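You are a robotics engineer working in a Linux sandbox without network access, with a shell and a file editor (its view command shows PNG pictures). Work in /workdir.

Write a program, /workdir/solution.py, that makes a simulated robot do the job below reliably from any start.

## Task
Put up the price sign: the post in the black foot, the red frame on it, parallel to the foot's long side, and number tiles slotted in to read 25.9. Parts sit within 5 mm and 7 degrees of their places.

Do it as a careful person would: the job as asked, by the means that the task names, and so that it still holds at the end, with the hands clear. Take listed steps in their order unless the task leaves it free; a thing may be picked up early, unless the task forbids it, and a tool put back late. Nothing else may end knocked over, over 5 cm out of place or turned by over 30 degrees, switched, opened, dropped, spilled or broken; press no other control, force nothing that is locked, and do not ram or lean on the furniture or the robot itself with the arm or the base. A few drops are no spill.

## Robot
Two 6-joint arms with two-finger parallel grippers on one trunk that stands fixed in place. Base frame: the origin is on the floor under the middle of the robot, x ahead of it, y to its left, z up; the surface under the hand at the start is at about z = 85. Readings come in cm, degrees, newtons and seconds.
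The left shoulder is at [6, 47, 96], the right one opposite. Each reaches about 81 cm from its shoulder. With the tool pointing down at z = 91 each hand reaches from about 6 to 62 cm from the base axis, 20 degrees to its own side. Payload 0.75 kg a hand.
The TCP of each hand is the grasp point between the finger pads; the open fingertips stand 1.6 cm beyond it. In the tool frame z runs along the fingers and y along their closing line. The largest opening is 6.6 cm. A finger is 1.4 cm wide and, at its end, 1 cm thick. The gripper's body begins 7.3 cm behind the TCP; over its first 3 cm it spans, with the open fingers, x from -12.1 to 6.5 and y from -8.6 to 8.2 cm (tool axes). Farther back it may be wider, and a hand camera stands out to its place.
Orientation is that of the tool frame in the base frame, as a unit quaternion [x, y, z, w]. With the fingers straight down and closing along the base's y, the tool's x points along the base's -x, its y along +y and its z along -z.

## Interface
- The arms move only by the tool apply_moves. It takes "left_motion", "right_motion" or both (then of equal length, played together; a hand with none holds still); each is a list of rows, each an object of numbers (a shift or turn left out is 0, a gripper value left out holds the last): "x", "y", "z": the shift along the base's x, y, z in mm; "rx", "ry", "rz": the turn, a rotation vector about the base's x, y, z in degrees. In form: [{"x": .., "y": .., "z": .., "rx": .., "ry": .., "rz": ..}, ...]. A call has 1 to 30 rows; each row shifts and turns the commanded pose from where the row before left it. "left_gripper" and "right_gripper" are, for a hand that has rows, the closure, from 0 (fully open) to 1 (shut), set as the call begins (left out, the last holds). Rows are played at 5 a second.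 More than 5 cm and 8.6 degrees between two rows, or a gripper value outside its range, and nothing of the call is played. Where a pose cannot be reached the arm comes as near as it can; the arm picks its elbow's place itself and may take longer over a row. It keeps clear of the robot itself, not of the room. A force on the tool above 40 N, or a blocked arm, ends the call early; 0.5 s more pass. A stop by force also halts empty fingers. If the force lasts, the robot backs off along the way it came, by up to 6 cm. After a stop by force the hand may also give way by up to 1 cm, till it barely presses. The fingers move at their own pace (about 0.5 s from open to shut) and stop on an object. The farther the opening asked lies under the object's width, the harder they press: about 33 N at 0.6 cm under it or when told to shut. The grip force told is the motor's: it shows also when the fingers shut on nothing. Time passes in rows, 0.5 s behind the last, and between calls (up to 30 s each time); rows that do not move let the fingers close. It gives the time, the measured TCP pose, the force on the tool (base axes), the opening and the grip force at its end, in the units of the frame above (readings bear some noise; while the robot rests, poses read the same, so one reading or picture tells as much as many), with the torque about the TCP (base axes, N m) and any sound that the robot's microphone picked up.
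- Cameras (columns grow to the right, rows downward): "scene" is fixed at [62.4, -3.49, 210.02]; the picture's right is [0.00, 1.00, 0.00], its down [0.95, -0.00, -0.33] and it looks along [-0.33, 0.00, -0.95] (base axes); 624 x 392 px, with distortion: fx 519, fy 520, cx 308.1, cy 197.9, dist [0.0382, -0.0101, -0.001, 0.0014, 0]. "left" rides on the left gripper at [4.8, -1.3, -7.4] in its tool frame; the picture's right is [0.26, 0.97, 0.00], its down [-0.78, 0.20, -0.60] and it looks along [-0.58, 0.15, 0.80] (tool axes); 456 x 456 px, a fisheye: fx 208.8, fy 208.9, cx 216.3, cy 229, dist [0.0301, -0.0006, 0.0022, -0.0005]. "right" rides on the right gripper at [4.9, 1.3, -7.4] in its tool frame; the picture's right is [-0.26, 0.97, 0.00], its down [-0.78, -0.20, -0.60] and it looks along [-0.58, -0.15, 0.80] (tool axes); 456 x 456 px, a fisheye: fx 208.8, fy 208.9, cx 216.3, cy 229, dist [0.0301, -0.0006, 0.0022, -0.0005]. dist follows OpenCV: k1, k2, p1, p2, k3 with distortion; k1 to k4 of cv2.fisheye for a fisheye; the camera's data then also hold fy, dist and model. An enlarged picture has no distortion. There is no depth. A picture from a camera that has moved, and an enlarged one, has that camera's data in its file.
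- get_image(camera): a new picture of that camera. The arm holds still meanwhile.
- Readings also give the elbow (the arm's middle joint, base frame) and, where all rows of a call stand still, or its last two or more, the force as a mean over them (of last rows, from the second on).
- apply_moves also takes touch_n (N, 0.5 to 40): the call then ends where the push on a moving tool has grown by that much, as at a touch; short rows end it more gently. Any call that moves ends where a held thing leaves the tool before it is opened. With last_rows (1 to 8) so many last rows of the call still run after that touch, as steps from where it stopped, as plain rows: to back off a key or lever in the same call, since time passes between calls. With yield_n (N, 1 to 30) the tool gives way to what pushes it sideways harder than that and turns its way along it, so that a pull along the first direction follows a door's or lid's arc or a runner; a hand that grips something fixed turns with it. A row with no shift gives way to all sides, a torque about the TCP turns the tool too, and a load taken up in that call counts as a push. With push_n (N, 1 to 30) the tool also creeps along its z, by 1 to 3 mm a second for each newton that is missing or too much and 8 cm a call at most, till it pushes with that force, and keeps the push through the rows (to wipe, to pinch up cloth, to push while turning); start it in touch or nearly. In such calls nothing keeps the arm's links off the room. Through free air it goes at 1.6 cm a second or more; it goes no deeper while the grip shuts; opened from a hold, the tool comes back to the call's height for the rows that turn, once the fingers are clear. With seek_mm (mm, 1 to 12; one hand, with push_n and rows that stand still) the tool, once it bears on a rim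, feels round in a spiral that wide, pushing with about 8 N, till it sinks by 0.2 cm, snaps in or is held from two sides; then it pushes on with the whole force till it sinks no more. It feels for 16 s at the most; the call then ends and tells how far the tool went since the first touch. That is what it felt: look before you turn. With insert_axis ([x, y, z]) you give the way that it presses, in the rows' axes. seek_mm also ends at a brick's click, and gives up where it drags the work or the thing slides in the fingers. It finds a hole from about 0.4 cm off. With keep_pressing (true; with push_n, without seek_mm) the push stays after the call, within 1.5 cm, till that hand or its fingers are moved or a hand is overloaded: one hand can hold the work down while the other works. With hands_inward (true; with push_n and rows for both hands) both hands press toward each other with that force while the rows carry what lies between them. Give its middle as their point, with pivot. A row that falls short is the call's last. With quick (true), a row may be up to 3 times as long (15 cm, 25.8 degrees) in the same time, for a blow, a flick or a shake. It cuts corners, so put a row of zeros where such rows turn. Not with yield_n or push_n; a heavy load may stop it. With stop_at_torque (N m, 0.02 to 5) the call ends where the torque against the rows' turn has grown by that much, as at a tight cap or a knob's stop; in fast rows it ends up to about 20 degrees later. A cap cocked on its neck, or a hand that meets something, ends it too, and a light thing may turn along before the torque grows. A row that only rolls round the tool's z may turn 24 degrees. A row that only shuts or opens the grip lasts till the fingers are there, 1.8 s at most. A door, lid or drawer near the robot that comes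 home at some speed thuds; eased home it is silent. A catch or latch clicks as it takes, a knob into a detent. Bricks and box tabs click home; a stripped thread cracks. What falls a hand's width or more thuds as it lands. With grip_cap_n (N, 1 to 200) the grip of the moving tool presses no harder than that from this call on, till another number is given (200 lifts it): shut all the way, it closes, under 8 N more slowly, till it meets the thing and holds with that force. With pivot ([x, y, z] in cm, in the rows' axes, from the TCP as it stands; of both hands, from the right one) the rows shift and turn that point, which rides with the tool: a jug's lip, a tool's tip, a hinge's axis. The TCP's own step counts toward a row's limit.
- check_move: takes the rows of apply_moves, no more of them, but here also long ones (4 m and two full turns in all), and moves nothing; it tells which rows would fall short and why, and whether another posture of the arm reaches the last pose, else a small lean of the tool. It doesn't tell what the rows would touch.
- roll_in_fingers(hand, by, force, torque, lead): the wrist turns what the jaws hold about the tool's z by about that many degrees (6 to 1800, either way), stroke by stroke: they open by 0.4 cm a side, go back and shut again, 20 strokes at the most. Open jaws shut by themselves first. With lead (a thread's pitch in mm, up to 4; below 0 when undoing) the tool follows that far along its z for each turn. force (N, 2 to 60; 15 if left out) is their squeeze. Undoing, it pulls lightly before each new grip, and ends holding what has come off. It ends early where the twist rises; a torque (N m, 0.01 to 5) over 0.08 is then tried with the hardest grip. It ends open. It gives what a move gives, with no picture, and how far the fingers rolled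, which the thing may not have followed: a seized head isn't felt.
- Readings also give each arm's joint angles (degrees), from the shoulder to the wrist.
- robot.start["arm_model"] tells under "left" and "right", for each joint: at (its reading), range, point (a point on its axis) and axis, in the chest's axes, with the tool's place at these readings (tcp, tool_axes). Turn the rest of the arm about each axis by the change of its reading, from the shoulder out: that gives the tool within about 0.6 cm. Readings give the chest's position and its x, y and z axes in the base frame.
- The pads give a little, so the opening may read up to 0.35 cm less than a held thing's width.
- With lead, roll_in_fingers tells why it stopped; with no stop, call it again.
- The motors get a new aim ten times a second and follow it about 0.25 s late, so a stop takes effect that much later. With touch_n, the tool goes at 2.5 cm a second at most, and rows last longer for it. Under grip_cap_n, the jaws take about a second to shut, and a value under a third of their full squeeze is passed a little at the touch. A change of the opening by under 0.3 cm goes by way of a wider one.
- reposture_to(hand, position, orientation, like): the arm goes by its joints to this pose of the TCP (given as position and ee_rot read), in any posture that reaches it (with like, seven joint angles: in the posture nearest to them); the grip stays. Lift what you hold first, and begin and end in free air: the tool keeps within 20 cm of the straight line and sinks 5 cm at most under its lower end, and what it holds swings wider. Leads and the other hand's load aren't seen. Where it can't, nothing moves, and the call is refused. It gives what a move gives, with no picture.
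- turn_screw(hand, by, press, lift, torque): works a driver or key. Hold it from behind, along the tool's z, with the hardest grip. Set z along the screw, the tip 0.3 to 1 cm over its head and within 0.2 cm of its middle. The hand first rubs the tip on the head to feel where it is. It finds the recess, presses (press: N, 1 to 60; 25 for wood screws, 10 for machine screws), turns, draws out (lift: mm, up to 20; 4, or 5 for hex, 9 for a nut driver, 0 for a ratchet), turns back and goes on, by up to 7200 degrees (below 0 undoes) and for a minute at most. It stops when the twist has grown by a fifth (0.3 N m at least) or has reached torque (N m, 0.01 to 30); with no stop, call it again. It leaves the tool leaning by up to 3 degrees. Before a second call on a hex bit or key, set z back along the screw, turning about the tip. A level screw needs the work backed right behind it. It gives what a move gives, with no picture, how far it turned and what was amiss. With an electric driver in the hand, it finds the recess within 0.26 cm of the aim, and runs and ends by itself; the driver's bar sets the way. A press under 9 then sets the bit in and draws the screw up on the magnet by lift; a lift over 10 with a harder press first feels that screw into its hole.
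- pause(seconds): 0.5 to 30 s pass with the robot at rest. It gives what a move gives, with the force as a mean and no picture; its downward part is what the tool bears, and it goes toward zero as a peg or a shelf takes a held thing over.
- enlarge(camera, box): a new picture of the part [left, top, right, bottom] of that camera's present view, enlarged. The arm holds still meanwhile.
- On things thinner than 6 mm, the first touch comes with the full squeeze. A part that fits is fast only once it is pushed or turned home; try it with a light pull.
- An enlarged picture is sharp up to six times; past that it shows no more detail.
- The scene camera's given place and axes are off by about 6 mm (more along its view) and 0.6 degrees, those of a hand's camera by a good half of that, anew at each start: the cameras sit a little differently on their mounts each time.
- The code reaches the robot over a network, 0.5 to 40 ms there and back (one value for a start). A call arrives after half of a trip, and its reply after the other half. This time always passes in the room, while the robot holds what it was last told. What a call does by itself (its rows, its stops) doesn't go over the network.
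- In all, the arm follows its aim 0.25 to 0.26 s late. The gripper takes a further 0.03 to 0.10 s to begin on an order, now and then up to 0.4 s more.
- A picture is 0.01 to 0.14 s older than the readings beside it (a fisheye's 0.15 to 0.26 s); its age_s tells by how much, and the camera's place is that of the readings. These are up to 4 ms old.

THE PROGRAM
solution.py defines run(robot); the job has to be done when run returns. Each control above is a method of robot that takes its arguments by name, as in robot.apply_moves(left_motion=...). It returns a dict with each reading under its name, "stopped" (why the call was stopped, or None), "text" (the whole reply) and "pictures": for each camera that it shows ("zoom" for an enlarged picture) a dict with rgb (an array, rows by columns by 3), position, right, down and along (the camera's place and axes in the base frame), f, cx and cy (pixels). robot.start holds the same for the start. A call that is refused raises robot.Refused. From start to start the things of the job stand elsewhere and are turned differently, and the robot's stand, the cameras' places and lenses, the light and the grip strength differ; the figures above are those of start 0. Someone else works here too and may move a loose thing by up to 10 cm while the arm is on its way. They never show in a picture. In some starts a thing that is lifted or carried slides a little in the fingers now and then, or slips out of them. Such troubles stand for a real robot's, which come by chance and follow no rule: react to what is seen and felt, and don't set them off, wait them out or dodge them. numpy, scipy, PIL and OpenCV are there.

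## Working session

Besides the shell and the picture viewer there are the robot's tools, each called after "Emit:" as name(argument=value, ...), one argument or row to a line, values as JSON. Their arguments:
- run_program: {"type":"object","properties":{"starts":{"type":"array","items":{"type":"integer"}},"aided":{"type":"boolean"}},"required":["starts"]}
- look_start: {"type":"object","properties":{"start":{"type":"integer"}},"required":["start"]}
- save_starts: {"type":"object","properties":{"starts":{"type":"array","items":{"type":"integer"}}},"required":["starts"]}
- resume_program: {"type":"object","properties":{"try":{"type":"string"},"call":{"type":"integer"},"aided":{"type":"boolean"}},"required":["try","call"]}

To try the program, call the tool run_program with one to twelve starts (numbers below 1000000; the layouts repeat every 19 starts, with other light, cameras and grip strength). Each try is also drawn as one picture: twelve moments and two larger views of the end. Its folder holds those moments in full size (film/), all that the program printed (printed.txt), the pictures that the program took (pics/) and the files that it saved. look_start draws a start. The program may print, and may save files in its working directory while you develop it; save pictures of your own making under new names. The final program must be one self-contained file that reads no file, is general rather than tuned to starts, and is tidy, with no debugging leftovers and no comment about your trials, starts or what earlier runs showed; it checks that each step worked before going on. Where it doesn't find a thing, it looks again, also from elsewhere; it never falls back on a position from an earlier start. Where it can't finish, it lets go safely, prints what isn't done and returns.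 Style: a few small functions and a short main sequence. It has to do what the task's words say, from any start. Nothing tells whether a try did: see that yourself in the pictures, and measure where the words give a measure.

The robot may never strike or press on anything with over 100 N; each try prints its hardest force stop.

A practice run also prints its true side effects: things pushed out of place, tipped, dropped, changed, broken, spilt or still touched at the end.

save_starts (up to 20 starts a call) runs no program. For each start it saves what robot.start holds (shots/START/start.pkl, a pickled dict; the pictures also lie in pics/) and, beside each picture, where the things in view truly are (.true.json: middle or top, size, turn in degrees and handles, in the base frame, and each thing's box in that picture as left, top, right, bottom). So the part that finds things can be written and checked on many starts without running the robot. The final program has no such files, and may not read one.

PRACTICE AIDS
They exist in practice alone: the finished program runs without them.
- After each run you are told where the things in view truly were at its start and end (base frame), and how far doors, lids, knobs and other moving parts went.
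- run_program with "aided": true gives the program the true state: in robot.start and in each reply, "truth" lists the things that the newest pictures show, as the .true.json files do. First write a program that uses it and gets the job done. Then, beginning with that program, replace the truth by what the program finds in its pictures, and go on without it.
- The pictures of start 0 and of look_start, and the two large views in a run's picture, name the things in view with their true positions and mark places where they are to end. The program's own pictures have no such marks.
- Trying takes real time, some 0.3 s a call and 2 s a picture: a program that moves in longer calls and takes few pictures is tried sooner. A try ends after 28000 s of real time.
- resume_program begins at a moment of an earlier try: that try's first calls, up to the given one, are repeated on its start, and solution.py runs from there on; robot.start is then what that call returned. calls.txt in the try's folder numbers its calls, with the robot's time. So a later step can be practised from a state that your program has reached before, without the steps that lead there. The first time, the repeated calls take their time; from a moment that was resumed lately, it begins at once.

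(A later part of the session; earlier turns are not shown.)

```bash
cd /workdir && cat src/e_find.py src/f_bench.py
```

```text
# ---------------------------------------------------------------- finding parts on the bench

CELL = 0.4
AREA = np.stack(np.meshgrid(np.arange(10, 80, CELL), np.arange(-60, 55, CELL), indexing="ij"), -1)


def from_above(picture, height):
    """The logarithmic colours of the AREA's cells, for things of that height."""
    pixels = picture.pixels(np.c_[AREA.reshape(-1, 2), np.full(AREA[..., 0].size, BENCH + height)])
    return picture.shades(pixels.reshape(AREA.shape))


def bare_patch(picture, corners):
    """The least and the greatest x and y between which the bench is bare round the parts' corners."""
    low, high, shades = corners[:, :2].min(axis=0), corners[:, :2].max(axis=0), from_above(picture, 0)
    warmth, light, among = shades[..., 0] - shades[..., 2], shades.sum(axis=2), (AREA > low) & (AREA < high)
    bright = among.all(axis=2) & (light > np.median(light[among.all(axis=2)]))
    covered = np.abs(warmth - np.median(warmth[bright])) > 0.13
    for axis, places in enumerate((AREA[:, 0, 0], AREA[0, :, 1])):
        blocked = places[np.average(covered, axis=1 - axis, weights=among[..., 1 - axis]) > 0.25]
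        low[axis] = max(blocked[blocked < low[axis] - 1.5], default=low[axis])
        high[axis] = min(blocked[blocked > high[axis] + 3 * axis], default=high[axis])
    return low, high


def likeness(shades, colour):
    """How much logarithmic colours look red, yellow or black beside those of the bench, 0 to 1."""
    light = shades.sum(axis=-1)
    red, green, blue = np.moveaxis(shades - np.median(shades[light > np.median(light)], axis=0), -1, 0)
    if np.allclose(colour, RED):
        return np.clip((red - green - 0.2) / 0.4, 0, 1)
    if np.allclose(colour, YELLOW):
        return np.clip((2.5 * green - 1.5 * red - blue) / 0.6, 0, 1)
    return np.clip((blue - 2 * red - 0.3) / 0.6, 0, 1) * (red - green < 0.2)


def likely_pose(picture, root, bodies):
    """The best place on the bench for root, by the colours of the bodies that it carries."""
    layers = []
    for shape in (FOOT, FRAME, TILE):
        corners = np.array([apply(inverse(root.world) @ body.world, shape.corners)
                            for body in bodies if body.shape is shape])
        if len(corners):
            height = corners[..., 2].min() + {FOOT: 1.0, FRAME: 3.5, TILE: 5.0}[shape]
            layer = likeness(from_above(picture, height), shape.colour)
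            layers.append((cv2.GaussianBlur(layer, (0, 0), 0.8), corners))
    yaws = np.arange(0, 360, 4)
    scores = np.zeros((len(yaws), *AREA.shape[:2]))
    for score, yaw in zip(scores, yaws):
        for layer, corners in layers:
            inside = np.zeros((81, 81), np.uint8)
            for outline in np.rint(apply(turn(z=yaw), corners)[..., 1::-1] / CELL + 40).astype(np.int32):
                cv2.fillConvexPoly(inside, cv2.convexHull(outline), 1)
            ring = (cv2.distanceTransform(1 - inside, cv2.DIST_L2, 3) < 2 / CELL) & (inside == 0)
            score += cv2.filter2D(layer, -1, inside / inside.sum() - ring / ring.sum())
    turned, row, column = np.unravel_index(scores.argmax(), scores.shape)
    return shift(*AREA[row, column], BENCH) @ turn(z=yaws[turned])


DIGITS = {"2": "00 3c 7e 66 66 66 0e 0c 1c 38 30 70 7e 7e",  # rows of eight dots
          "5": "00 7e 7e 60 60 7e 6e 06 06 66 66 7e 7e 3c",
          "9": "00 3c 7e 66 66 66 76 7e 36 06 66 76 7e 3c"}


def front_patch(picture, body, x, y, z, size):
    """The logarithmic colours on a rectangle of a body's front, as seen from the front."""
    xs, zs = np.meshgrid(np.linspace(*x, size[0]), np.linspace(*z[::-1], size[1]))
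    pixels = picture.pixels(apply(body.world, np.c_[xs.ravel(), np.full(xs.size, y), zs.ravel()]))
    return picture.shades(pixels.reshape(*xs.shape, 2))


def resemblance(picture, tile, digit):
    """How well the front of a tile matches a digit, up to 1."""
    dots = np.unpackbits(np.frombuffer(bytes.fromhex(DIGITS[digit]), np.uint8)).reshape(-1, 8)
    pattern = cv2.resize(dots.astype(np.float32), (25, 42))
    ink = -front_patch(picture, tile, (-1.5, 1.5), -0.2, (1.8, 6.5), (31, 48))[..., :2].mean(axis=2)
    return cv2.matchTemplate(ink, pattern, cv2.TM_CCOEFF_NORMED).max()


def yen_share(picture, frame):
    """The share of yellow on the frame's panel for the currency sign."""
    red, green, blue = np.moveaxis(front_patch(picture, frame, (-8.4, -5.6), -0.55, (3.4, 7.2), (20, 28)), -1, 0)
    return np.mean((green - blue > 0.45) & (red - green < 0.45))


# ---------------------------------------------------------------- what is known of the bench, and looking at it

SLIP = [0.4, 0.015, 0.4, 0.6, 4, 0.5]  # how far a held part may have moved in the fingers
PLAY = {POST: [0, 0, 0, 1.1, 1.1, 0], FRAME: [0, 0, 0, 1, 1, 2.5]}  # and how far a part may lean in its seat


class Bench:
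    def __init__(self, robot):
        self.arms, self.scene = [Arm(robot, "left"), Arm(robot, "right")], Camera(robot, "scene")
        self.foot, self.frame, self.holder = Body("foot", FOOT), Body("frame", FRAME), Body("holder", HOLDER)
        self.post = Body("post", POST, self.holder, shift(*POST_POCKET, 0.6))
        self.tiles = [Body("tile", TILE, self.holder, shift(x, y, 0.6)) for x, y in POCKETS]
        self.parts = [self.foot, self.frame, self.holder, self.post, *self.tiles]
        self.bodies = self.parts + self.arms[0].bodies + self.arms[1].bodies
        self.bare, self.digits, self.facing = None, [], None

    def on(self, *bases):
        return [part for part in self.parts if part.rides_on(bases)]

    def loose(self, base):
        """The play of the parts on a base; the post stands upright till it bears the frame."""
        return {part: PLAY[part.shape] for part in (self.post, self.frame) if self.post.root is self.frame.root is base}

    def other(self, arm):
        return self.arms[arm is self.arms[0]]


def corners_of(bodies, margin=0.0):
    corners = np.vstack([apply(body.world, body.shape.corners) for body in bodies])
    return around(corners, margin)


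def around(points, margin):
    return (np.atleast_2d(points)[:, None] + margin * np.vstack([np.eye(3), -np.eye(3)])).reshape(-1, 3)


def calibrate(arm):
    """Find how the hand's camera sits, by the fingers in its pictures."""
    pictures = [arm.camera.whole(), arm.camera.zoom(around(apply(arm.hand.world, [[0.3, -4, 0], [0.3, 4, 0]]), 1.8))]
    fit(pictures[:1], arm.fingers, {arm.camera: [0.3, 0.3, 0.3, 0.35, 0.35, 0.35]})
    fit(pictures, arm.fingers, {arm.camera: [0.1, 0.1, 0.1, 0.2, 0.2, 0.2]}, search=False)


def park(arm):
    goal = shift(25, arm.shoulder[1, 3], 115) @ tool(0, 0)
    if misfit(arm.hand.world, goal) > 4:
        arm.travel(goal)


def survey(bench):
    """With the arms aside, find holder, foot and frame in the scene camera's pictures."""
    for arm in bench.arms:
        park(arm)
    whole = bench.scene.whole()
    for root in (bench.holder, bench.foot, bench.frame):
        if root.parent is None:
            bodies, last = bench.on(root), root.pose
            guess = root.pose = likely_pose(whole, root, bodies)
            close, found = [bench.scene.zoom(corners_of(bodies, 3))], []
            for pose in (guess, guess @ shift(x=3.8 * (root is bench.holder)) @ turn(z=180)):
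                if not bench.bare or abs(yaw_of(inverse(last) @ pose)) <= 90:
                    root.pose = pose
                    fit(close, bodies, {root: [1, 1, 0, 0, 0, 4], bench.scene: [0, 0, 1, 0, 0, 0]}, bench.parts)
                    found.append((agreement(close, [root], bench.parts), root.pose))
            share, root.pose = max(found, key=lambda pair: pair[0])
            if share < 0.35:
                root.pose = last
                raise Trouble(f"the {root.name} is not found")
    bench.bare = bench.bare or bare_patch(whole, corners_of(bench.parts))


def locate(bench, arm, base):
    """Correct the arm's hand by a whole picture of the base and what lies round it."""
    picture, bodies = arm.camera.whole(), bench.on(base)
    free = {arm.hand: arm.doubt(), **bench.loose(base)}
    standing = [part for part in bench.parts if part.root in bench.parts]
    expected, found = poses_of(free), []
    for start in [np.zeros(6), *np.random.default_rng(0).multivariate_normal(np.zeros(6), free[arm.hand], 4)]:
        restore(expected)
        arm.hand.pose = arm.hand.pose @ from_vector(start)
        fit([picture], standing, free, bench.bodies)
        fit([picture], bodies, free, bench.bodies, search=False)
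        found.append((agreement([picture], bodies, bench.bodies), poses_of(free)))
        if found[-1][0] > 0.8:
            break
    share, poses = max(found, key=lambda pair: pair[0])
    restore(poses if share > 0.5 else expected)
    if share <= 0.5:
        raise Trouble(f"the {base.name} is not where it was")
    return picture


def look(bench, arm, base, focus):
    """Locate the hand, then refine it by a close picture of the focus, which is returned."""
    arm.rest()
    pictures = [locate(bench, arm, base), arm.camera.zoom(focus)]
    fit(pictures, bench.on(base), {arm.hand: arm.doubt(), **bench.loose(base)}, bench.bodies, search=False)
    return pictures[-1]


def look_at_load(bench, arm, seat):
    """Find with both hands' cameras how the held part lies to its seat."""
    watcher, part = bench.other(arm), arm.held
    bodies = [*bench.on(seat.root), part]
    arm.rest()
    other, own = locate(bench, watcher, seat.root), arm.camera.whole()
    fit([own], [part], {arm.grip: SLIP}, bench.bodies)
    fit([own, other], bodies + arm.fingers, {arm.hand: arm.doubt()}, bench.bodies)
    focus = np.vstack([around(apply(seat.world, [0, 0, seat.depth]), 3.5), corners_of([part], 0.5)])
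    pictures = [own, other, arm.camera.zoom(focus), watcher.camera.zoom(focus)]
    free = {arm.hand: arm.doubt(), watcher.hand: watcher.doubt(), arm.grip: SLIP, **bench.loose(seat.root)}
    fit(pictures, bodies, free, bench.bodies, search=False)
    return pictures
```

```bash
cd /workdir && cat src/g_plan.py src/h_job.py hooks.py
```

```text
# ---------------------------------------------------------------- choosing grasps, viewpoints and the foot's place

def pinches(spots, tilts):
    """Hand poses, in a part's axes, whose pads meet at the spots (x, z, heading)."""
    return np.array([shift(x, 0, z) @ tool(heading, tilt) @ shift(-0.3, 0, -0.9)
                     for x, z, heading in spots for tilt in tilts])


SIDES = (0, 90, 180, 270)
WIDTHS = {FOOT: 2.7, POST: 1.6, FRAME: 1.15, TILE: 0.4}
GRASPS = {FOOT: pinches([(0, 2.8, heading) for heading in SIDES], range(0, 50, 5)),
          POST: pinches([(0, 9.6, heading) for heading in SIDES], range(20, 65, 5)),
          FRAME: pinches([(x, 6.3, heading) for x in (-7.1, -1.1, 3.66, 8.2) for heading in (0, 180)], range(0, 75, 5)),
          TILE: pinches([(-0.6, 5.7, 0), (0.6, 5.7, 180)], range(10, 55, 5))}


class Seat(Body):
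    """Where a part belongs; it goes in by depth."""

    def __init__(self, parent, pose, depth):
        super().__init__("seat", None, parent, pose)
        self.depth = depth

    def take(self, part):
        part.parent, part.pose, part.home = self.parent, self.pose, self.pose if self.parent else None


def seats_of(bench, part):
    """The seats that would do for a part: the post fits four ways round."""
    if part is bench.post:
        return [Seat(bench.foot, shift(z=1.2) @ turn(z=side), 2.6) for side in SIDES]
    if part is bench.frame:
        return [Seat(bench.post, turn(z=bench.facing - yaw_of(bench.post.pose)) @ shift(z=8.65), 2.35)]
    return [Seat(bench.frame, shift(SLOTS[bench.digits.index(part)], 0, 3), 4.7)]


def next_part(bench):
    """The post, the frame, then the tiles from the far end, so that the hand need not reach over one."""
    def nearness(tile):
        arm = min(bench.arms, key=lambda arm: np.linalg.norm((arm.shoulder - bench.holder.world)[:3, 3]))
        return -np.linalg.norm((arm.shoulder - seats_of(bench, tile)[0].world)[:3, 3])

    order = [bench.post, bench.frame, *sorted(bench.digits, key=nearness)]
    return next((part for part in order if part.root is not bench.foot), None)


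def hand_at(pose, opening):
    palm = Body("hand", PALM, pose=pose)
    return [palm] + [Body("finger", FINGER, palm, finger) for finger in finger_poses(opening)]


def fits(bench, part, pose, grasp):
    """Whether there is room for a hand that holds the part at that pose."""
    palm, *fingers = hand_at(pose @ grasp, WIDTHS[part.shape] + 1.5)
    others = [other for other in bench.parts if not other.rides_on([part])]
    x, _, z = corners_of([palm]).T
    return ((z > BENCH + np.clip(7 + x - bench.bare[1][0], 3, 10)).all()
            and all(gap_between(palm, other) > 0.35 for other in [Body("part", part.shape, pose=pose), *others])
            and all(gap_between(finger, other) > 0.05 for finger in fingers for other in others))


def efforts(bench, part, seat):
    """For each arm and grasp, how hard it is to take the part up and to bring it to the seat."""
    grasps = GRASPS[part.shape]
    stations = np.array([part.world, shift(z=4) @ part.world, seat.world, shift(z=seat.depth + 2) @ seat.world])
    poses = (stations[:, None] @ grasps).reshape(-1, 4, 4)
    price = 0.004 * np.abs(np.degrees(np.arccos(-grasps[:, 2, 2])) - 30) + 0.02 * np.abs(grasps[:, 0, 3])
    return np.array([np.maximum(arm.strain(poses).reshape(4, -1).max(axis=0), 0.3) + price for arm in bench.arms])


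def choose_grasp(bench, part, seats, limit=1.35):
    """The easiest way to bring a part to a seat with room for the hand: its effort, arm, grasp and seat."""
    table, grasps = np.array([efforts(bench, part, seat) for seat in seats]), GRASPS[part.shape]
    for seat, arm, grasp in zip(*np.unravel_index(np.argsort(table, axis=None), table.shape)):
        if table[seat, arm, grasp] > limit:
            break
        if all(fits(bench, part, pose, grasps[grasp]) for pose in (part.world, seats[seat].world)):
            return table[seat, arm, grasp], bench.arms[arm], grasps[grasp], seats[seat]
    raise Trouble(f"no hand can bring the {part.name} to its place")


def between(start, end, share):
    """A pose on the way from one place on the bench to another."""
    return shift(*(share * (end - start)[:3, 3])) @ start @ turn(z=share * yaw_of(inverse(start) @ end))


def has_room(bench, part, place):
    """Whether the part can stand at the place; the foot, which is too heavy to lift, has to slide there."""
    way = [between(part.pose, place, share) for share in ((0.25, 0.5, 0.75, 1) if part is bench.foot else (1,))]
    ghosts = [Body("ghost", part.shape, pose=pose) for pose in way]
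    corners = corners_of(ghosts[-1:])[:, :2]
    others = [other for other in (bench.holder, bench.foot, bench.frame) if other is not part]
    return ((corners > bench.bare[0] - 2) & (corners < bench.bare[1] - 1.5)).all() and all(
        gap_between(ghost, other) > (0.8 if part is bench.foot else 2.5) for ghost in ghosts for other in others)


def other_places(part, distances, angles):
    """Places to which a part might be moved first, each with a price, the cheapest first."""
    moves = {(round(distance * np.cos(heading), 1), round(distance * np.sin(heading), 1), sign * angle) for distance,
             heading, angle, sign in itertools.product(distances, np.radians(range(0, 360, 30)), angles, (-1, 1))}
    places = [(0.2 + np.hypot(x, y) / 100 + abs(angle) / 1000 + 0.25 * (part.shape is FOOT) * (
        np.hypot(x, y) > 4.2 or abs(angle) > 26), shift(x, y) @ part.pose @ turn(z=angle)) for x, y, angle in sorted(moves)]
    return sorted(places, key=lambda option: option[0])


def rehearse(bench, moves, limit, given=None):
    """The greatest effort in building the sign after some moves on the bench; the given part is taken to be no work."""
    before, worst = poses_of(bench.parts), 0.65
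    try:
        if given:
            given.pose = shift(z=-BENCH)
        for part, place in moves:
            if not has_room(bench, part, place):
                return np.inf
            worst = max(worst, choose_grasp(bench, part, [Seat(None, place, 0)], limit)[0])
            part.pose = place
        while part := next_part(bench):
            seats = seats_of(bench, part)
            effort, _, _, seat = (0, None, None, seats[0]) if part is given else choose_grasp(bench, part, seats, limit)
            worst = max(worst, effort)
            seat.take(part)
        return worst
    except Trouble:
        return np.inf
    finally:
        restore(before)


def plan_sign(bench):
    """Choose the sign's facing, and the moves of frame and foot on the bench after which the arms reach best."""
    foot, frame = bench.foot, bench.frame
    foot_moves, frame_moves = [(0.0, [])], [(0.0, [])]
    if bench.post.root is not foot:
        foot_moves += [(price, [(foot, place)]) for price, place in other_places(foot, (0, 4, 8, 12), (0, 13, 26, 45, 65))]
    frame_moves += [(price, [(frame, place)]) for price, place in other_places(frame, (0, 12), range(0, 181, 45))]
    least, best = 2.0, None
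    for (price, foot_move), bench.facing in itertools.product(foot_moves, (0, 180)):
        bound = price + 0.65 < least and rehearse(bench, foot_move, least - price, given=frame)
        for extra, frame_move in frame_moves if bound else ():
            if price + extra + bound >= least:
                break
            cost = price + extra + rehearse(bench, frame_move + foot_move, min(least - price - extra, 1.3))
            if cost < least:
                least, best = cost, (bench.facing, frame_move + foot_move)
    if best is None:
        raise Trouble("the arms cannot reach the sign")
    bench.facing, moves = best
    return moves


def go_and_see(bench, arms, point, headings, tilts):
    """Bring a hand to look at the point, about along one of the headings, clear of the parts and the other hand."""
    options = []
    for heading, aside, tilt, distance in itertools.product(headings, range(-60, 61, 10), tilts, (16, 21, 26)):
        pose = shift(*point) @ tool(heading + aside, tilt) @ shift(z=-distance)
        options += [(max(arm.strain(pose), 0.5) ** 2 + (aside / 50) ** 2 + distance / 30, arm, pose) for arm in arms]
    for _, arm, pose in sorted(options, key=lambda option: option[0]):
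        hand = hand_at(pose, FULL_OPENING)
        if (corners_of(hand)[:, 2].min() > BENCH + 12 and
                all(gap_between(a, b) > 4 for a in hand for b in bench.parts + bench.other(arm).bodies)):
            arm.set_opening(FULL_OPENING)
            arm.travel(pose)
            return arm
    raise Trouble("there is no place to look from")


# ---------------------------------------------------------------- the steps

PRICE = "259"
NUDGES = [(0, 0), (0, 0), (0, 0.12), (0, -0.12), (0.12, 0), (-0.12, 0)]


def get_bearings(bench):
    """Let each arm learn its errors from a first look at the foot."""
    for arm in bench.arms:
        go_and_see(bench, [arm], bench.foot.world[:3, 3], [bearing((bench.foot.world - arm.shoulder)[:3, 3])], [30])
        look(bench, arm, bench.foot, corners_of([bench.foot], 2))
        park(arm)


def read_tiles(bench):
    """Find the tiles that bear the price's digits."""
    holder = bench.holder
    arm = go_and_see(bench, bench.arms, apply(holder.world, [1.9, 0, 5]), [yaw_of(holder.world) + 90], [35])
    picture = look(bench, arm, holder, corners_of(bench.tiles, 1))
    scores = np.array([[resemblance(picture, tile, digit) for tile in bench.tiles] for digit in PRICE])
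    park(arm)
    if scores.max(axis=1).min() < 0.75 or len(set(scores.argmax(axis=1))) < len(PRICE):
        raise Trouble("the digits cannot be read")
    bench.digits = [bench.tiles[index] for index in scores.argmax(axis=1)]


def find_front(bench):
    """Tell the frame's front, which bears the yellow currency sign, from its back."""
    frame = bench.frame
    yaw = yaw_of(frame.world)
    arm = go_and_see(bench, bench.arms, apply(frame.world, [0, 0, 4]), [yaw + 90, yaw - 90], [35, 45])
    if apply(inverse(frame.world), arm.camera.world[:3, 3])[1] > 0:
        frame.pose = frame.pose @ turn(z=180)
    picture = look(bench, arm, frame, corners_of([frame], 1))
    if yen_share(picture, frame) < 0.08:
        frame.pose = frame.pose @ turn(z=180)
        look(bench, arm, frame, corners_of([frame], 1))
    park(arm)


def pick(bench, arm, part, grasp):
    park(bench.other(arm))
    arm.set_opening(WIDTHS[part.shape] + 2.2)
    focus = around((part.world @ grasp)[:3, 3] - [0, 0, 2], 4.5)
    arm.travel(shift(z=4) @ part.world @ grasp @ shift(z=-8))
    look(bench, arm, part.root, focus)
    arm.come_down(shift(z=3.5) @ part.world @ grasp, within=0.5)
    look(bench, arm, part.root, focus)
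    arm.come_down(part.world @ grasp, rise=3)
    arm.set_opening(0)
    if abs(arm.opening - WIDTHS[part.shape] + 0.1) > 0.25:
        raise Trouble(f"the fingers missed the {part.name}")
    shifted = to_vector(inverse(arm.hand.world) @ part.world @ grasp) * [1, 0, 1, 0, 1, 0]
    arm.grip.pose, arm.held = from_vector(shifted), part
    part.parent, part.pose, part.home = arm.grip, inverse(grasp), None
    arm.slide(z=3.5)


def hand_for(arm, pose):
    """The pose of the hand that brings what it holds to the given pose."""
    return pose @ inverse(arm.held.world) @ arm.hand.world


def line_up(bench, arm, seat, goal, within):
    """Move and look till the held part is at the goal."""
    for _ in range(4):
        arm.come_down(hand_for(arm, goal), rise=2, within=0.7 * within)
        look_at_load(bench, arm, seat)
        if misfit(arm.held.world, goal) < within:
            break


def press_home(arm, seat):
    """Lower the held part till it is pressed on its seat or on whatever stops it, then take the pressure off."""
    def height():
        return (arm.held.world - seat.world)[2, 3]

    lag = 0.0
    while lag < 0.9 and height() + lag > -0.45:
        start = height()
        step = min(start + lag + 0.5, 1.0)
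        arm.slide(z=-step, stride=0.25)
        lag += step - start + height()
        dev_step(arm, seat)
    arm.ease(lag)


def release(arm, seat):
    part, arm.held = arm.held, None
    arm.set_opening(WIDTHS[part.shape] + 1.5)
    seat.take(part)
    arm.slide(z=3.5)


def insert(bench, arm, seat):
    """Put the held part into its seat while the other hand's camera watches from the side."""
    def above(height):
        return seat.world @ shift(z=seat.depth + height)

    arm.travel(hand_for(arm, above(3.5)))
    heading = bearing(arm.hand.world[:3, 1]) - 90
    go_and_see(bench, [bench.other(arm)], above(1)[:3, 3], [heading + 90, heading - 90], [50, 60, 40])
    look_at_load(bench, arm, seat)
    line_up(bench, arm, seat, above(2.4), 0.3)
    for nudge in NUDGES:
        line_up(bench, arm, seat, above(0.4) @ shift(*nudge), 0.11)
        press_home(arm, seat)
        look_at_load(bench, arm, seat)
        if np.abs((arm.held.world - seat.world)[:3, 3]).max() < 0.35:
            return release(arm, seat)
        arm.slide(z=(above(1) - arm.held.world)[2, 3])
        look_at_load(bench, arm, seat)
    raise Trouble(f"the {arm.held.name} does not go in")


def set_down(bench, arm, seat):
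    """Stand the held part on the bench."""
    arm.travel(hand_for(arm, shift(z=3) @ seat.world))
    dev_step(arm, seat)
    arm.come_down(hand_for(arm, shift(z=1) @ seat.world), within=0.3)
    press_home(arm, seat)
    release(arm, seat)
    survey(bench)


def transfer(bench, part, seats):
    _, arm, grasp, seat = choose_grasp(bench, part, seats)
    pick(bench, arm, part, grasp)
    (insert if seat.parent else set_down)(bench, arm, seat)


def run(robot):
    bench = Bench(robot)
    for arm in bench.arms:
        calibrate(arm)
    survey(bench)
    get_bearings(bench)
    read_tiles(bench)
    find_front(bench)
    place = plan_sign(bench)
    if place is not None:
        transfer(bench, bench.foot, [Seat(None, place, 0)])
    while part := next_part(bench):
        transfer(bench, part, seats_of(bench, part))
    for arm in bench.arms:
        park(arm)


# ======== development hooks
import pickle, time as _time
np.set_printoptions(precision=2, suppress=True, linewidth=200, floatmode='fixed')
_log = open('log.txt', 'w')
_state = dict(n=0, truth={}, calls=0, t=0, reply=None)
def _p(*a): print(f"[{_state['calls']} {_state['t']:.0f}s]", *a, file=_log, flush=True)
def _overlay(pic, bodies, hiding=(), scale=2, gamma=0.7):
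    im = (255 * (pic.rgb[..., ::-1] / 255.) ** gamma).astype(np.uint8)
    im = cv2.resize(im, None, fx=scale, fy=scale, interpolation=cv2.INTER_CUBIC)
    e = Edges(pic, list(bodies), hiding)
    found, st = nearest_peaks(e.evidence(0.6), np.zeros(len(e.owner)), 3.0)
    for p, f, s in zip(e.start, found, st):
        cv2.circle(im, tuple(np.rint(((p + 0.5) * scale - 0.5) * 16).astype(int)), 16, (0, 255, 0) if abs(f) < 2.5 and s > 0.2 else (255, 0, 255), -1, cv2.LINE_AA, 4)
    return im
def _save(tag, pics, bodies, hiding):
    _state['n'] += 1
    ims = [_overlay(p, bodies, hiding, 1.5) for p in pics]
    h = max(i.shape[0] for i in ims); ims = [np.pad(i, ((0, h - i.shape[0]), (0, 0), (0, 0))) for i in ims]
    im = np.hstack(ims) if len(ims) != 4 else np.vstack([np.hstack(ims[:2]), np.hstack(ims[2:])])
    cv2.imwrite('o%02d_%s.jpg' % (_state['n'], tag), im); return 'o%02d' % _state['n']
class _Robot:
    def __init__(s, r): s.r = r; s.start = r.start; s.Refused = r.Refused
    def __getattr__(s, name):
        def call(**k):
            reply = getattr(s.r, name)(**k); _state['calls'] += 1; _state['t'] = reply.get('t', _state['t'])
            if 'left_force' in reply: _state['reply'] = reply
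            for t in reply.get('truth') or []: _state['truth'][t['name']] = t
            if reply.get('stopped'): _p('STOPPED', reply['stopped'])
            if reply.get('sound') or reply.get('sounds'): _p('SOUND', reply.get('sound'), reply.get('sounds'))
            elif any(w in reply.get('text', '') for w in ('click', 'thud', 'sound')): _p('TEXT', [l for l in reply['text'].split('\n') if any(w in l for w in ('click', 'thud', 'sound'))])
            return reply
        return call
_NAMES = {'foot': 'sign foot', 'post': 'sign post', 'frame': 'price frame', 'holder': 'tile holder'}
def _tname(bench, b):
    return _NAMES.get(b.name) or 'number %s tile' % ['eight', 'one', 'two', 'five', 'four', 'nine'][bench.tiles.index(b)]
def _true_rel(bench, a, b):
    """true middle of a relative to true middle of b (b's axes), minus the estimate"""
    T = _state['truth']; ta, tb = T.get(_tname(bench, a)), T.get(_tname(bench, b))
    if not ta or not tb: return ''
    mid = lambda x: apply(x.world, [0, 0, x.shape.corners[:, 2].max() / 2])
    d = (np.array(ta['centre']) - tb['centre']) - (mid(a) - mid(b))
    return f"true-est {d @ b.world[:3, :3]} yaw {wrap(ta['yaw'] - tb['yaw'] - yaw_of(a.world) + yaw_of(b.world) + 45) % 90 - 45:.0f} tilts {ta.get('tilt')} {tb.get('tilt')}"
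_fit, _pics = fit, []
def fit(pictures, *a, **k):
    _pics[:] = pictures; return _fit(pictures, *a, **k)
_look = look
def look(bench, arm, base, *a, **k):
    try: return _look(bench, arm, base, *a, **k)
    finally:
        _p('look', arm.side, base.name, _save(base.name, _pics, bench.on(base) + arm.fingers, bench.bodies), 'hand', to_vector(arm.hand.pose), 'sd', np.sqrt(np.diag(arm.doubt())).round(1).tolist(), ['%.2f' % agreement([p], bench.on(base), bench.bodies) for p in _pics])
_load = look_at_load
def look_at_load(bench, arm, seat, *a, **k):
    try: return _load(bench, arm, seat, *a, **k)
    finally:
        part = arm.held; base = bench.on(seat.root)
        _p('load', part.name, _save(part.name, _pics, base + [part] + arm.fingers, bench.bodies), 'off', to_vector(inverse(seat.world @ shift(z=seat.depth)) @ part.world), 'grip', to_vector(arm.grip.pose), _true_rel(bench, part, seat.parent))
        _p('     hands', to_vector(arm.hand.pose), to_vector(bench.other(arm).hand.pose), ' '.join('%.2f/%.2f' % (agreement([p], base, bench.bodies), agreement([p], [part], bench.bodies)) for p in _pics))
def dev_step(arm, seat):
    _p('  step', to_vector(inverse(seat.world) @ arm.held.world), 'F', _state['reply'][arm.side + '_force'])
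_see = go_and_see
def go_and_see(bench, arms, point, headings, tilts):
    arm = _see(bench, arms, point, headings, tilts); w = arm.hand.world
    _p('  see', arm.side, 'aside %.0f tilt %.0f dist %.0f strain %.2f' % (min(abs(wrap(bearing(w[:3, 1]) - 90 - h)) for h in headings), np.degrees(np.arccos(-w[2, 2])), np.linalg.norm(w[:3, 3] - point), arm.strain(w)))
    return arm
_pick = pick
def pick(bench, arm, part, g):
    _p('GRASP', part.name, arm.side, apply(g, [0.3, 0, 0.9]), 'heading %.0f tilt %.0f' % (bearing(g[:3, 1]) - 90, np.degrees(np.arccos(-g[2, 2]))), 'strain %.2f' % arm.strain(part.world @ g))
    _pick(bench, arm, part, g)
_yen = yen_share
def yen_share(*a):
    v = _yen(*a); _p('yen %.2f' % v); return v
_survey = survey
def survey(bench):
    try: _survey(bench)
    finally: _p('survey', *[(b.name, b.world[:2, 3].round(1).tolist(), round(yaw_of(b.world))) for b in bench.parts[:3]], np.array(bench.bare or 0))
_down = Arm.come_down
def _come_down(s, goal, *a, **k):
    n = _state['calls']; _down(s, goal, *a, **k); _p('  down', s.side, 'calls', _state['calls'] - n, (s.hand.world - goal)[:3, 3], '%.2f' % misfit(s.hand.world, goal))
Arm.come_down = _come_down
_open = Arm.set_opening
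def _set_opening(s, o, *a, **k):
    _open(s, o, *a, **k)
    if o < 6: _p('  opening', s.side, '%.2f ->' % o, s.opening)
Arm.set_opening = _set_opening
_cal = calibrate
def calibrate(arm):
    m = arm.camera.pose; _cal(arm); _p('mount', arm.side, to_vector(inverse(m) @ arm.camera.pose), ['%.2f' % agreement([p], arm.fingers) for p in _pics], _save('cal', _pics, arm.fingers, []))
_run = run
def run(robot):
    try: _run(_Robot(robot))
    except Trouble as e: _p('TROUBLE', e); print('TROUBLE', e)
```

```bash
cd /workdir && ls runs | tail -8 && cat runs/022_start0/log.txt | cut -c1-220 | head -150
```

```text
017_start0
018_start0
019_start0
020_start0
021_start0
022_start0
022_start1
023_start1
[2 0s] mount left [-0.28  0.31 -0.37  0.09 -0.02 -0.53] ['1.00', '1.00'] o01
[4 0s] mount right [-0.08  0.09  0.64 -0.36  0.07  0.21] ['0.96', '0.94'] o02
[10 9s] survey ('foot', [34.0, 2.9], 90) ('frame', [37.0, 19.6], 3) ('holder', [35.1, -21.0], -72) [23.60 50.40]
[12 18s]   see left aside 0 tilt 30 dist 16 strain 0.00
[15 19s] look left foot o03 hand [ 0.52  1.26  0.19  0.16  1.02 -8.43] sd [1.1, 1.5, 0.8, 2.5, 2.3, 3.8] ['0.89', '0.93']
[18 32s]   see right aside 19 tilt 30 dist 17 strain 0.00
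[21 33s] look right foot o04 hand [-0.64  0.29  0.66  0.85 -0.57 -0.92] sd [1.2, 1.5, 0.8, 2.6, 2.5, 3.6] ['0.97', '0.91']
[24 44s]   see right aside 1 tilt 35 dist 17 strain 0.09
[27 46s] look right holder o05 hand [ 0.03  0.22 -0.08  0.09  0.50  0.05] sd [0.5, 0.4, 0.4, 0.8, 0.9, 0.8] ['0.86', '0.91']
[30 57s]   see left aside 0 tilt 35 dist 17 strain 0.00
[33 58s] look left frame o06 hand [-0.01  0.19 -0.05  0.81  2.37 -1.39] sd [0.5, 0.5, 0.4, 1.0, 1.3, 1.0] ['0.73', '0.69']
[33 58s] yen 0.00
[36 60s] look left frame o07 hand [ 0.09  0.19 -0.10  0.93  2.15 -1.21] sd [0.5, 0.5, 0.4, 1.0, 1.3, 1.0] ['0.76', '0.91']
[37 66s] GRASP post right [0.00 0.00 9.60] heading 90 tilt 35 strain 0.00
[38 69s]   opening right 3.80 -> 3.77
[42 74s] look right holder o08 hand [ 0.04  0.12  0.07  0.04  0.20 -0.20] sd [0.4, 0.4, 0.4, 0.7, 0.8, 0.7] ['0.90', '0.97']
[43 80s]   down right calls 1 [ 0.01 -0.06 -0.14] 0.07
[46 81s] look right holder o09 hand [ 0.01  0.08 -0.03  0.07  0.06 -0.01] sd [0.4, 0.4, 0.4, 0.7, 0.7, 0.7] ['0.92', '0.95']
[47 86s]   down right calls 1 [-0.02 -0.05  0.13] 0.07
[48 88s]   opening right 0.00 -> 1.47
[52 103s]   see left aside 9 tilt 40 dist 26 strain 0.89
[57 104s] load post o10 off [-0.27 -0.11  3.52 -0.35  2.29  0.84] grip [ 0.13  0.00  0.04 -0.47  0.15  0.14] true-est [ 0.08  0.15 -0.01] yaw 0 tilts 2 0
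[57 104s]      hands [-0.04 -0.27 -0.03 -0.22 -0.07  0.33] [-0.16  0.14 -0.27 -0.37  0.39 -0.83] 0.94/0.91 0.96/0.68 0.57/0.79 0.96/0.77
[59 112s]   down right calls 2 [-0.09  0.04 -0.32] 0.14
[64 113s] load post o11 off [-0.17  0.07  2.01 -0.47  0.23  0.26] grip [ 0.08 -0.01  0.11 -0.43  0.10  0.08] true-est [-0.01  0.15 -0.01] yaw 1 tilts 1 0
[64 113s]      hands [-0.06 -0.23  0.01 -0.17  0.01  0.28] [-0.12  0.29 -0.23  0.03  0.29 -0.84] 0.97/0.86 0.96/0.46 0.60/0.81 0.88/0.82
[68 126s]   down right calls 4 [ 0.00 -0.02  0.03] 0.03
[73 127s] load post o12 off [-0.03 -0.09  0.59  0.04 -0.70  0.10] grip [ 0.10 -0.00  0.07 -0.45 -0.41 -0.02] true-est [-0.01  0.00 -0.19] yaw 1 tilts 1 0
[73 127s]      hands [-0.13 -0.10 -0.16  0.43  0.27 -0.13] [-0.02  0.24 -0.09 -0.04  0.15 -0.80] 1.00/0.91 0.91/0.56 1.00/0.92 0.85/0.88
[75 135s]   down right calls 2 [-0.04  0.01 -0.02] 0.04
[80 136s] load post o13 off [-0.01  0.04  0.34 -0.05 -0.15  0.25] grip [ 0.09 -0.00  0.08 -0.51 -0.34 -0.11] true-est [-0.04  0.07 -0.14] yaw 1 tilts 0 0
[80 136s]      hands [-0.16 -0.10 -0.15  0.37  0.29 -0.15] [ 0.00  0.25 -0.10 -0.01  0.14 -0.77] 1.00/0.93 0.98/0.56 1.00/0.93 0.86/0.88
[81 141s]   step [ 0.08  0.40  2.49  0.72 -0.36  0.12] F [4.7, 4.2, 9.7]
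[82 143s]   step [-0.04  0.61  1.43  0.82 -0.11  0.14] F [1.5, 2.7, 3.5]
[83 145s]   step [-0.08  0.59  0.72  0.97 -0.31  0.27] F [1.2, 2.5, 5.4]
[84 146s]   step [-0.06  0.60  0.11  1.33 -0.30  0.29] F [0.5, 0.0, 10.6]
[90 149s] load post o14 off [-0.06 -0.01 -2.54 -0.85 -0.70  0.25] grip [ 0.09  0.00  0.01 -0.10  1.19 -0.09] true-est [ 0.03 -0.03 -0.06] yaw 1 tilts 1 0
[90 149s]      hands [-0.13 -0.10 -0.04  0.55  0.07 -0.13] [ 0.03  0.30 -0.11  0.12  0.11 -0.75] 0.87/0.97 0.93/0.65 0.53/0.95 0.90/0.91
[91 152s]   opening right 3.10 -> 3.06
[92 155s] GRASP frame left [-1.10  0.00  6.30] heading 0 tilt 30 strain 0.00
[94 163s]   opening left 3.35 -> 3.41
[98 168s] look left frame o15 hand [-0.10  0.04 -0.15 -0.19  0.11 -0.07] sd [0.4, 0.4, 0.4, 0.7, 0.7, 0.7] ['0.99', '1.00']
[99 173s]   down left calls 1 [-0.11 -0.05 -0.10] 0.12
[102 174s] look left frame o16 hand [-0.18 -0.01  0.04 -0.17  0.41 -0.03] sd [0.4, 0.4, 0.4, 0.7, 0.7, 0.7] ['0.88', '0.58']
[103 180s]   down left calls 1 [-0.12  0.07  0.01] 0.14
[104 181s]   opening left 0.00 -> 1.07
[108 198s]   see right aside 1 tilt 60 dist 16 strain 0.95
[113 199s] load frame o17 off [-0.29 -0.59  2.58 -2.73  1.51 -0.43] grip [ 0.02  0.01  0.12  0.59  0.23 -0.31] true-est [-0.09  0.02 -0.12] yaw 0 tilts 3 0
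[113 199s]      hands [-0.09 -0.16 -0.30 -0.13  0.12  0.02] [ 0.21 -0.12  0.02 -0.52 -0.23 -0.17] 0.97/0.98 0.96/0.77 0.59/0.95 0.93/0.98
[117 213s]   down left calls 4 [-0.03  0.01 -0.03] 0.04
[122 214s] load frame o18 off [-0.08 -0.08  2.49 -0.13  0.38 -0.21] grip [ 0.02  0.01  0.12  0.70  0.23 -0.27] true-est [-0.03  0.04 -0.14] yaw 0 tilts 0 0
[122 214s]      hands [-0.14 -0.17 -0.41 -0.26  0.18  0.04] [ 0.33 -0.11  0.00 -0.33 -0.08 -0.43] 1.00/0.97 0.95/0.86 0.69/0.95 0.93/0.97
[125 227s]   down left calls 3 [ 0.04 -0.04 -0.04] 0.05
[130 228s] load frame o19 off [ 0.01 -0.09  0.25  0.53  0.13  0.03] grip [ 0.01 -0.00  0.11  0.70  0.23 -0.18] true-est [ 0.12  0.02 -0.20] yaw -0 tilts 0 0
[130 228s]      hands [-0.09 -0.36 -0.33 -0.70  0.19  0.20] [ 0.56 -0.04 -0.08 -0.15 -0.25 -0.61] 1.00/1.00 1.00/0.96 0.52/0.95 0.92/0.87
[131 233s]   step [-0.01 -0.08  1.67  0.62  0.01 -0.03] F [0.3, -1.9, 3.4]
[132 235s]   step [-0.01 -0.08  0.63  0.67  0.03 -0.26] F [0.7, -1.7, 2.7]
[133 237s]   step [ 0.16  0.04  0.06  0.72 -0.50  0.08] F [1.7, -2.3, 7.9]
[134 239s]   step [ 0.27  0.12  0.04  1.20 -1.65  0.19] F [1.0, 0.4, 14.2]
[140 241s] load frame o20 off [-0.07 -0.13 -2.24  0.16  1.02 -0.29] grip [ 0.01 -0.00  0.11  1.05  0.84 -0.46] true-est [ 0.14  0.10 -0.11] yaw 0 tilts 0 1
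[140 241s]      hands [-0.35 -0.28 -0.25 -0.58  0.92  0.35] [ 0.58 -0.26 -0.03 -0.24 -0.13  0.12] 0.92/0.93 0.97/0.85 0.49/0.94 0.84/0.98
[141 246s]   opening left 2.65 -> 2.65
[142 249s] GRASP tile right [0.60 0.00 5.70] heading -180 tilt 50 strain 0.00
[144 256s]   opening right 2.60 -> 2.6
[149 267s] look right holder o21 hand [-0.29  0.03 -0.02  0.41  0.33  0.00] sd [0.4, 0.5, 0.4, 0.8, 0.8, 0.8] ['0.83', '0.82']
[150 273s]   down right calls 1 [-0.04 -0.11  0.15] 0.13
[153 274s] look right holder o22 hand [-0.25 -0.03 -0.02  0.40  0.35  0.06] sd [0.4, 0.4, 0.4, 0.8, 0.8, 0.8] ['0.86', '0.89']
[154 280s]   down right calls 1 [0.07 0.02 0.11] 0.08
[155 281s]   opening right 0.00 -> 0.29
[159 295s]   see left aside 40 tilt 60 dist 16 strain 0.36
[164 296s] load tile o23 off [ 0.01  0.03  3.51 -1.92 -0.93  2.47] grip [ 0.11 -0.01  0.24 -1.27 -0.27 -0.57] true-est [-0.03  0.12 -0.05] yaw -0 tilts 2 0
[164 296s]      hands [-0.13 -0.04 -0.36 -0.01  0.29 -0.36] [ 0.19  0.30  0.09  0.12  0.07 -0.38] 0.77/0.98 0.87/0.92 0.91/0.91 1.00/0.93
[166 304s]   down right calls 2 [ 0.12 -0.12 -0.33] 0.20
[171 305s] load tile o24 off [ 0.11  0.10  2.12 -0.32  0.08 -0.35] grip [ 0.04 -0.01  0.02 -1.12 -0.36 -0.36] true-est [-0.00  0.02 -0.07] yaw -1 tilts 0 0
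[171 305s]      hands [-0.10 -0.06 -0.16 -0.13  0.29 -0.35] [ 0.34  0.23  0.17  0.06  0.26 -0.20] 0.87/0.96 0.85/0.78 0.85/0.96 0.99/0.85
[175 319s]   down right calls 4 [-0.04  0.03  0.11] 0.06
[180 320s] load tile o25 off [-0.03 -0.05  0.37  0.16  0.02  0.05] grip [ 0.15  0.00  0.12 -0.92 -0.24 -0.35] true-est [0.02 0.08 0.08] yaw -0 tilts 0 0
[180 320s]      hands [-0.15  0.01 -0.12 -0.32 -0.02 -0.28] [ 0.48  0.28  0.28  0.24  0.41 -0.09] 0.85/0.91 0.83/0.97 0.84/0.90 1.00/0.85
[188 346s]   down right calls 8 [-0.08 -0.01  0.03] 0.08
[193 347s] load tile o26 off [ 0.12 -0.01  0.46  0.15 -0.14 -0.13] grip [ 0.09 -0.01  0.12 -0.98 -0.25 -0.25] true-est [0.01 0.07 0.10] yaw 0 tilts 1 0
[193 347s]      hands [-0.10  0.01 -0.15 -0.25  0.04 -0.49] [ 0.48  0.24  0.25  0.23  0.60 -0.08] 0.87/0.88 0.82/0.90 0.83/0.86 0.93/0.68
[194 352s]   step [ 0.09 -0.08  4.38  0.33  0.10  0.08] F [6.7, 8.6, 3.8]
[195 354s]   step [ 0.15 -0.14  3.34  0.37  0.06  0.17] F [6.6, 8.8, 3.5]
[196 356s]   step [ 0.22 -0.22  2.38  0.27  0.08 -0.02] F [7.8, 8.1, 2.7]
[197 357s]   step [ 0.20 -0.20  1.42  0.27  0.07 -0.00] F [1.6, 2.2, 3.6]
[198 359s]   step [ 0.23 -0.22  0.57  0.46  0.24  0.02] F [0.4, 2.7, 3.2]
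[199 361s]   step [ 0.14 -0.14 -0.03  0.69  0.59 -0.24] F [1.2, 1.9, 6.3]
[200 363s]   step [-0.18 -0.04 -0.02  1.12  1.85 -0.51] F [3.6, 4.8, 11.7]
[206 365s] load tile o27 off [ 0.08 -0.05 -4.87 -0.67 -0.75  0.22] grip [ 0.24  0.00  0.17 -1.04 -0.18 -0.46] true-est [-0.05  0.01  0.21] yaw -1 tilts 1 1
[206 365s]      hands [-0.19  0.03  0.01 -0.01  0.25 -0.52] [ 0.62  0.31  0.39  0.37  0.42 -0.16] 0.86/0.15 0.72/0.35 0.86/0.35 0.81/0.79
[207 372s]   opening right 1.90 -> 1.88
[208 375s] GRASP tile right [0.60 0.00 5.70] heading -180 tilt 40 strain 0.00
[210 381s]   opening right 2.60 -> 2.57
[214 385s] look right holder o28 hand [-0.12 -0.04 -0.10  0.06  0.21  0.12] sd [0.3, 0.4, 0.3, 0.7, 0.7, 0.7] ['0.77', '0.87']
[215 391s]   down right calls 1 [-0.43 -0.18  0.03] 0.46
[218 392s] look right holder o29 hand [-0.11 -0.09 -0.02  0.12  0.55  0.18] sd [0.3, 0.3, 0.3, 0.7, 0.7, 0.7] ['0.79', '0.80']
[219 397s]   down right calls 1 [-0.09 -0.08  0.15] 0.12
[220 398s]   opening right 0.00 -> 0.28
[224 411s]   see left aside 41 tilt 50 dist 21 strain 0.50
[229 412s] load tile o30 off [ 0.42 -0.46  3.51 -0.27  1.43  0.85] grip [-0.02  0.10  0.22  0.27 -0.09  0.13] true-est [ 0.23  0.04 -0.01] yaw 0 tilts 1 3
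[229 412s]      hands [-0.07  0.12 -0.04  0.04  0.30  0.25] [0.03 0.11 0.07 0.03 0.14 0.01] 0.98/0.62 0.76/0.55 0.84/0.55 0.36/0.38
[233 426s]   down right calls 4 [ 0.08 -0.05  0.01] 0.10
[238 427s] load tile o31 off [ 0.26  0.06  2.59  0.06 -0.03 -0.30] grip [-0.04  0.14  0.00  0.67  0.01  0.07] true-est [ 0.04  0.04 -0.18] yaw 1 tilts 2 3
[238 427s]      hands [-0.03 -0.07 -0.07 -0.39  0.08 -0.15] [ 0.12  0.07 -0.03  0.00  0.36  0.16] 0.87/0.69 0.84/0.76 0.84/0.62 0.60/0.94
[240 435s]   down right calls 2 [-0.17  0.07 -0.15] 0.19
[245 436s] load tile o32 off [-0.01 -0.37  2.20  0.09  0.51  0.40] grip [ 0.00  0.16 -0.05  0.37  0.10 -0.47] true-est [ 0.07  0.08 -0.19] yaw 1 tilts 2 3
[245 436s]      hands [-0.06 -0.09  0.04 -0.19  0.30 -0.06] [ 0.14  0.04  0.00 -0.05  0.51  0.08] 0.89/0.61 0.82/0.97 0.86/0.60 0.90/0.96
[249 450s]   down right calls 4 [ 0.07  0.01 -0.05] 0.07
[254 452s] load tile o33 off [-0.01  0.04  0.27  0.14 -0.09  0.96] grip [-0.08  0.20  0.15 -0.06  0.57 -1.48] true-est [ 0.04  0.10 -0.06] yaw -1 tilts 3 3
[254 452s]      hands [ 0.02 -0.07 -0.07 -0.10  0.07 -0.00] [ 0.27 -0.00  0.03 -0.17  0.37  0.06] 0.94/0.60 0.79/0.78 0.84/0.34 0.68/0.65
[255 457s]   step [-0.01 -0.03  3.94  0.01 -0.17  0.87] F [9.3, 9.8, 3.8]
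[256 459s]   step [-0.07 -0.09  3.01  0.08 -0.18  1.05] F [8.1, 10.4, 3.2]
[257 460s]   step [-0.06 -0.14  2.19  0.09 -0.03  1.07] F [7.6, 9.1, 2.3]
[258 462s]   step [-0.09 -0.17  1.06  0.22 -0.02  0.97] F [7.6, 9.5, 2.9]
[259 464s]   step [-0.08 -0.25  0.12  0.20 -0.10  1.18] F [6.9, 9.4, 3.4]
[260 466s]   step [-0.22 -0.20  0.02  0.55  0.59  1.14] F [6.1, 7.6, 5.9]
[261 468s]   step [-0.25 -0.12 -0.03  1.43  1.39  1.15] F [4.9, 4.3, 9.4]
[267 470s] load tile o34 off [-0.16 -0.13 -4.13 -0.20  0.57  1.43] grip [-0.10  0.19  0.13 -0.31 -1.34 -1.57] true-est [ 0.16  0.17 -0.14] yaw -1 tilts 2 2
[267 470s]      hands [ 0.00 -0.17 -0.17 -0.09  0.01 -0.22] [ 0.07  0.12  0.20 -0.03  0.86 -0.06] 0.88/0.05 0.74/0.35 0.89/0.05 0.48/0.68
[273 478s] load tile o35 off [-0.10  0.02  1.42 -0.48 -1.40  1.50] grip [-0.18  0.20  0.05 -0.34  0.52 -1.51] true-est [-0.00  0.14 -0.18] yaw -1 tilts 2 1
[273 478s]      hands [-0.01 -0.14 -0.03 -0.21  0.15 -0.04] [0.15 0.12 0.10 0.05 0.63 0.03] 0.91/0.41 0.76/0.97 0.86/0.35 0.87/0.88
[281 503s]   down right calls 8 [-0.06 -0.00  0.03] 0.06
[286 504s] load tile o36 off [ 0.02 -0.37  0.35  1.44  0.23 -0.12] grip [-0.08  0.20  0.05  0.16  0.53 -1.22] true-est [-0.01  0.03 -0.12] yaw -1 tilts 1 1
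[286 504s]      hands [-0.05 -0.10  0.02 -0.58  0.13 -0.36] [ 0.23  0.03  0.10 -0.07  0.52  0.05] 0.92/0.63 0.79/0.67 0.70/0.56 0.88/0.92
[288 513s]   down right calls 2 [ 0.01  0.00 -0.14] 0.05
[293 514s] load tile o37 off [ 0.03 -0.23  0.22  1.14  0.64 -0.90] grip [-0.07  0.18  0.15  0.52  0.12 -0.78] true-est [-0.03  0.01 -0.09] yaw -1 tilts 1 1
[293 514s]      hands [-0.01 -0.07 -0.08 -0.42  0.04 -0.20] [ 0.22 -0.01  0.09 -0.14  0.58  0.08] 0.77/0.63 0.76/0.62 0.78/0.60 0.80/0.86
[294 520s]   step [-0.08 -0.29  4.43  1.38  1.17 -0.72] F [7.5, 9.0, 4.7]
[295 522s]   step [-0.09 -0.37  4.45  2.04  2.10 -0.61] F [5.3, 7.0, 9.1]
[301 524s] load tile o38 off [ 0.45 -0.58  0.39  1.76  1.50 -0.30] grip [-0.05  0.15  0.11  0.39  0.27 -0.52] true-est [ 0.06  0.10 -0.08] yaw -1 tilts 1 2
[301 524s]      hands [-0.05 -0.07 -0.07  0.01  0.06 -0.23] [0.24 0.04 0.10 0.05 0.53 0.20] 0.85/0.56 0.75/0.45 0.65/0.65 0.76/0.86
[307 529s] load tile o39 off [ 0.47 -0.59  1.02  1.93  1.45 -0.39] grip [-0.10  0.17  0.14  0.56  0.37 -0.59] true-est [ 0.06  0.10 -0.11] yaw -1 tilts 1 2
[307 529s]      hands [-0.02 -0.12 -0.09 -0.22  0.11 -0.17] [ 0.21  0.03  0.07 -0.01  0.58  0.13] 0.85/0.48 0.76/0.50 0.68/0.52 0.84/0.89
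[315 555s]   down right calls 8 [ 0.02 -0.02  0.12] 0.05
[320 556s] load tile o40 off [-0.09  0.13  0.31 -0.18 -0.51 -0.71] grip [ 0.07  0.16  0.25  0.96  0.18 -0.08] true-est [-0.02  0.08  0.12] yaw 1 tilts 2 1
[320 556s]      hands [-0.04 -0.10 -0.05 -0.30  0.14 -0.31] [ 0.22  0.03  0.12 -0.10  0.57 -0.01] 0.93/0.64 0.77/0.85 0.90/0.62 0.71/0.50
[321 561s]   step [-0.15  0.14  4.05 -0.17 -0.36 -0.68] F [8.7, 9.8, 3.5]
[322 563s]   step [-0.16  0.14  3.01 -0.09 -0.45 -0.68] F [8.6, 8.3, 3.0]
[323 565s]   step [-0.11 -0.02  2.00 -0.03 -0.45 -0.50] F [7.8, 9.1, 2.5]
[324 567s]   step [-0.08 -0.06  0.99 -0.02 -0.46 -0.47] F [7.6, 9.9, 2.8]
[325 569s]   step [-0.05 -0.13  0.06 -0.02 -0.47 -0.44] F [7.4, 9.5, 2.4]
[326 571s]   step [-0.22 -0.11 -0.13  0.12  0.12 -0.32] F [6.6, 8.4, 4.0]
[327 573s]   step [-0.30 -0.09 -0.15  0.65  0.91 -0.51] F [6.1, 6.6, 6.9]
[333 575s] load tile o41 off [-0.07 -0.19 -4.75 -0.80 -1.29 -0.36] grip [-0.02  0.19  0.44  0.30  0.61  0.30] true-est [0.16 0.19 0.09] yaw 0 tilts 2 1
[333 575s]      hands [-0.04 -0.10 -0.14  0.46  0.04 -0.43] [0.19 0.16 0.20 0.16 0.64 0.12] 0.87/0.00 0.73/0.30 0.86/0.00 0.45/0.64
[334 580s]   opening right 1.90 -> 1.92
[335 582s] GRASP tile right [0.60 0.00 5.70] heading -180 tilt 35 strain 0.00
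[337 589s]   opening right 2.60 -> 2.61
[341 594s] look right holder o42 hand [-0.14  0.04 -0.08  0.28 -0.03  0.17] sd [0.3, 0.4, 0.3, 0.7, 0.7, 0.7] ['0.82', '0.84']
[342 599s]   down right calls 1 [-0.29 -0.12  0.22] 0.32
```

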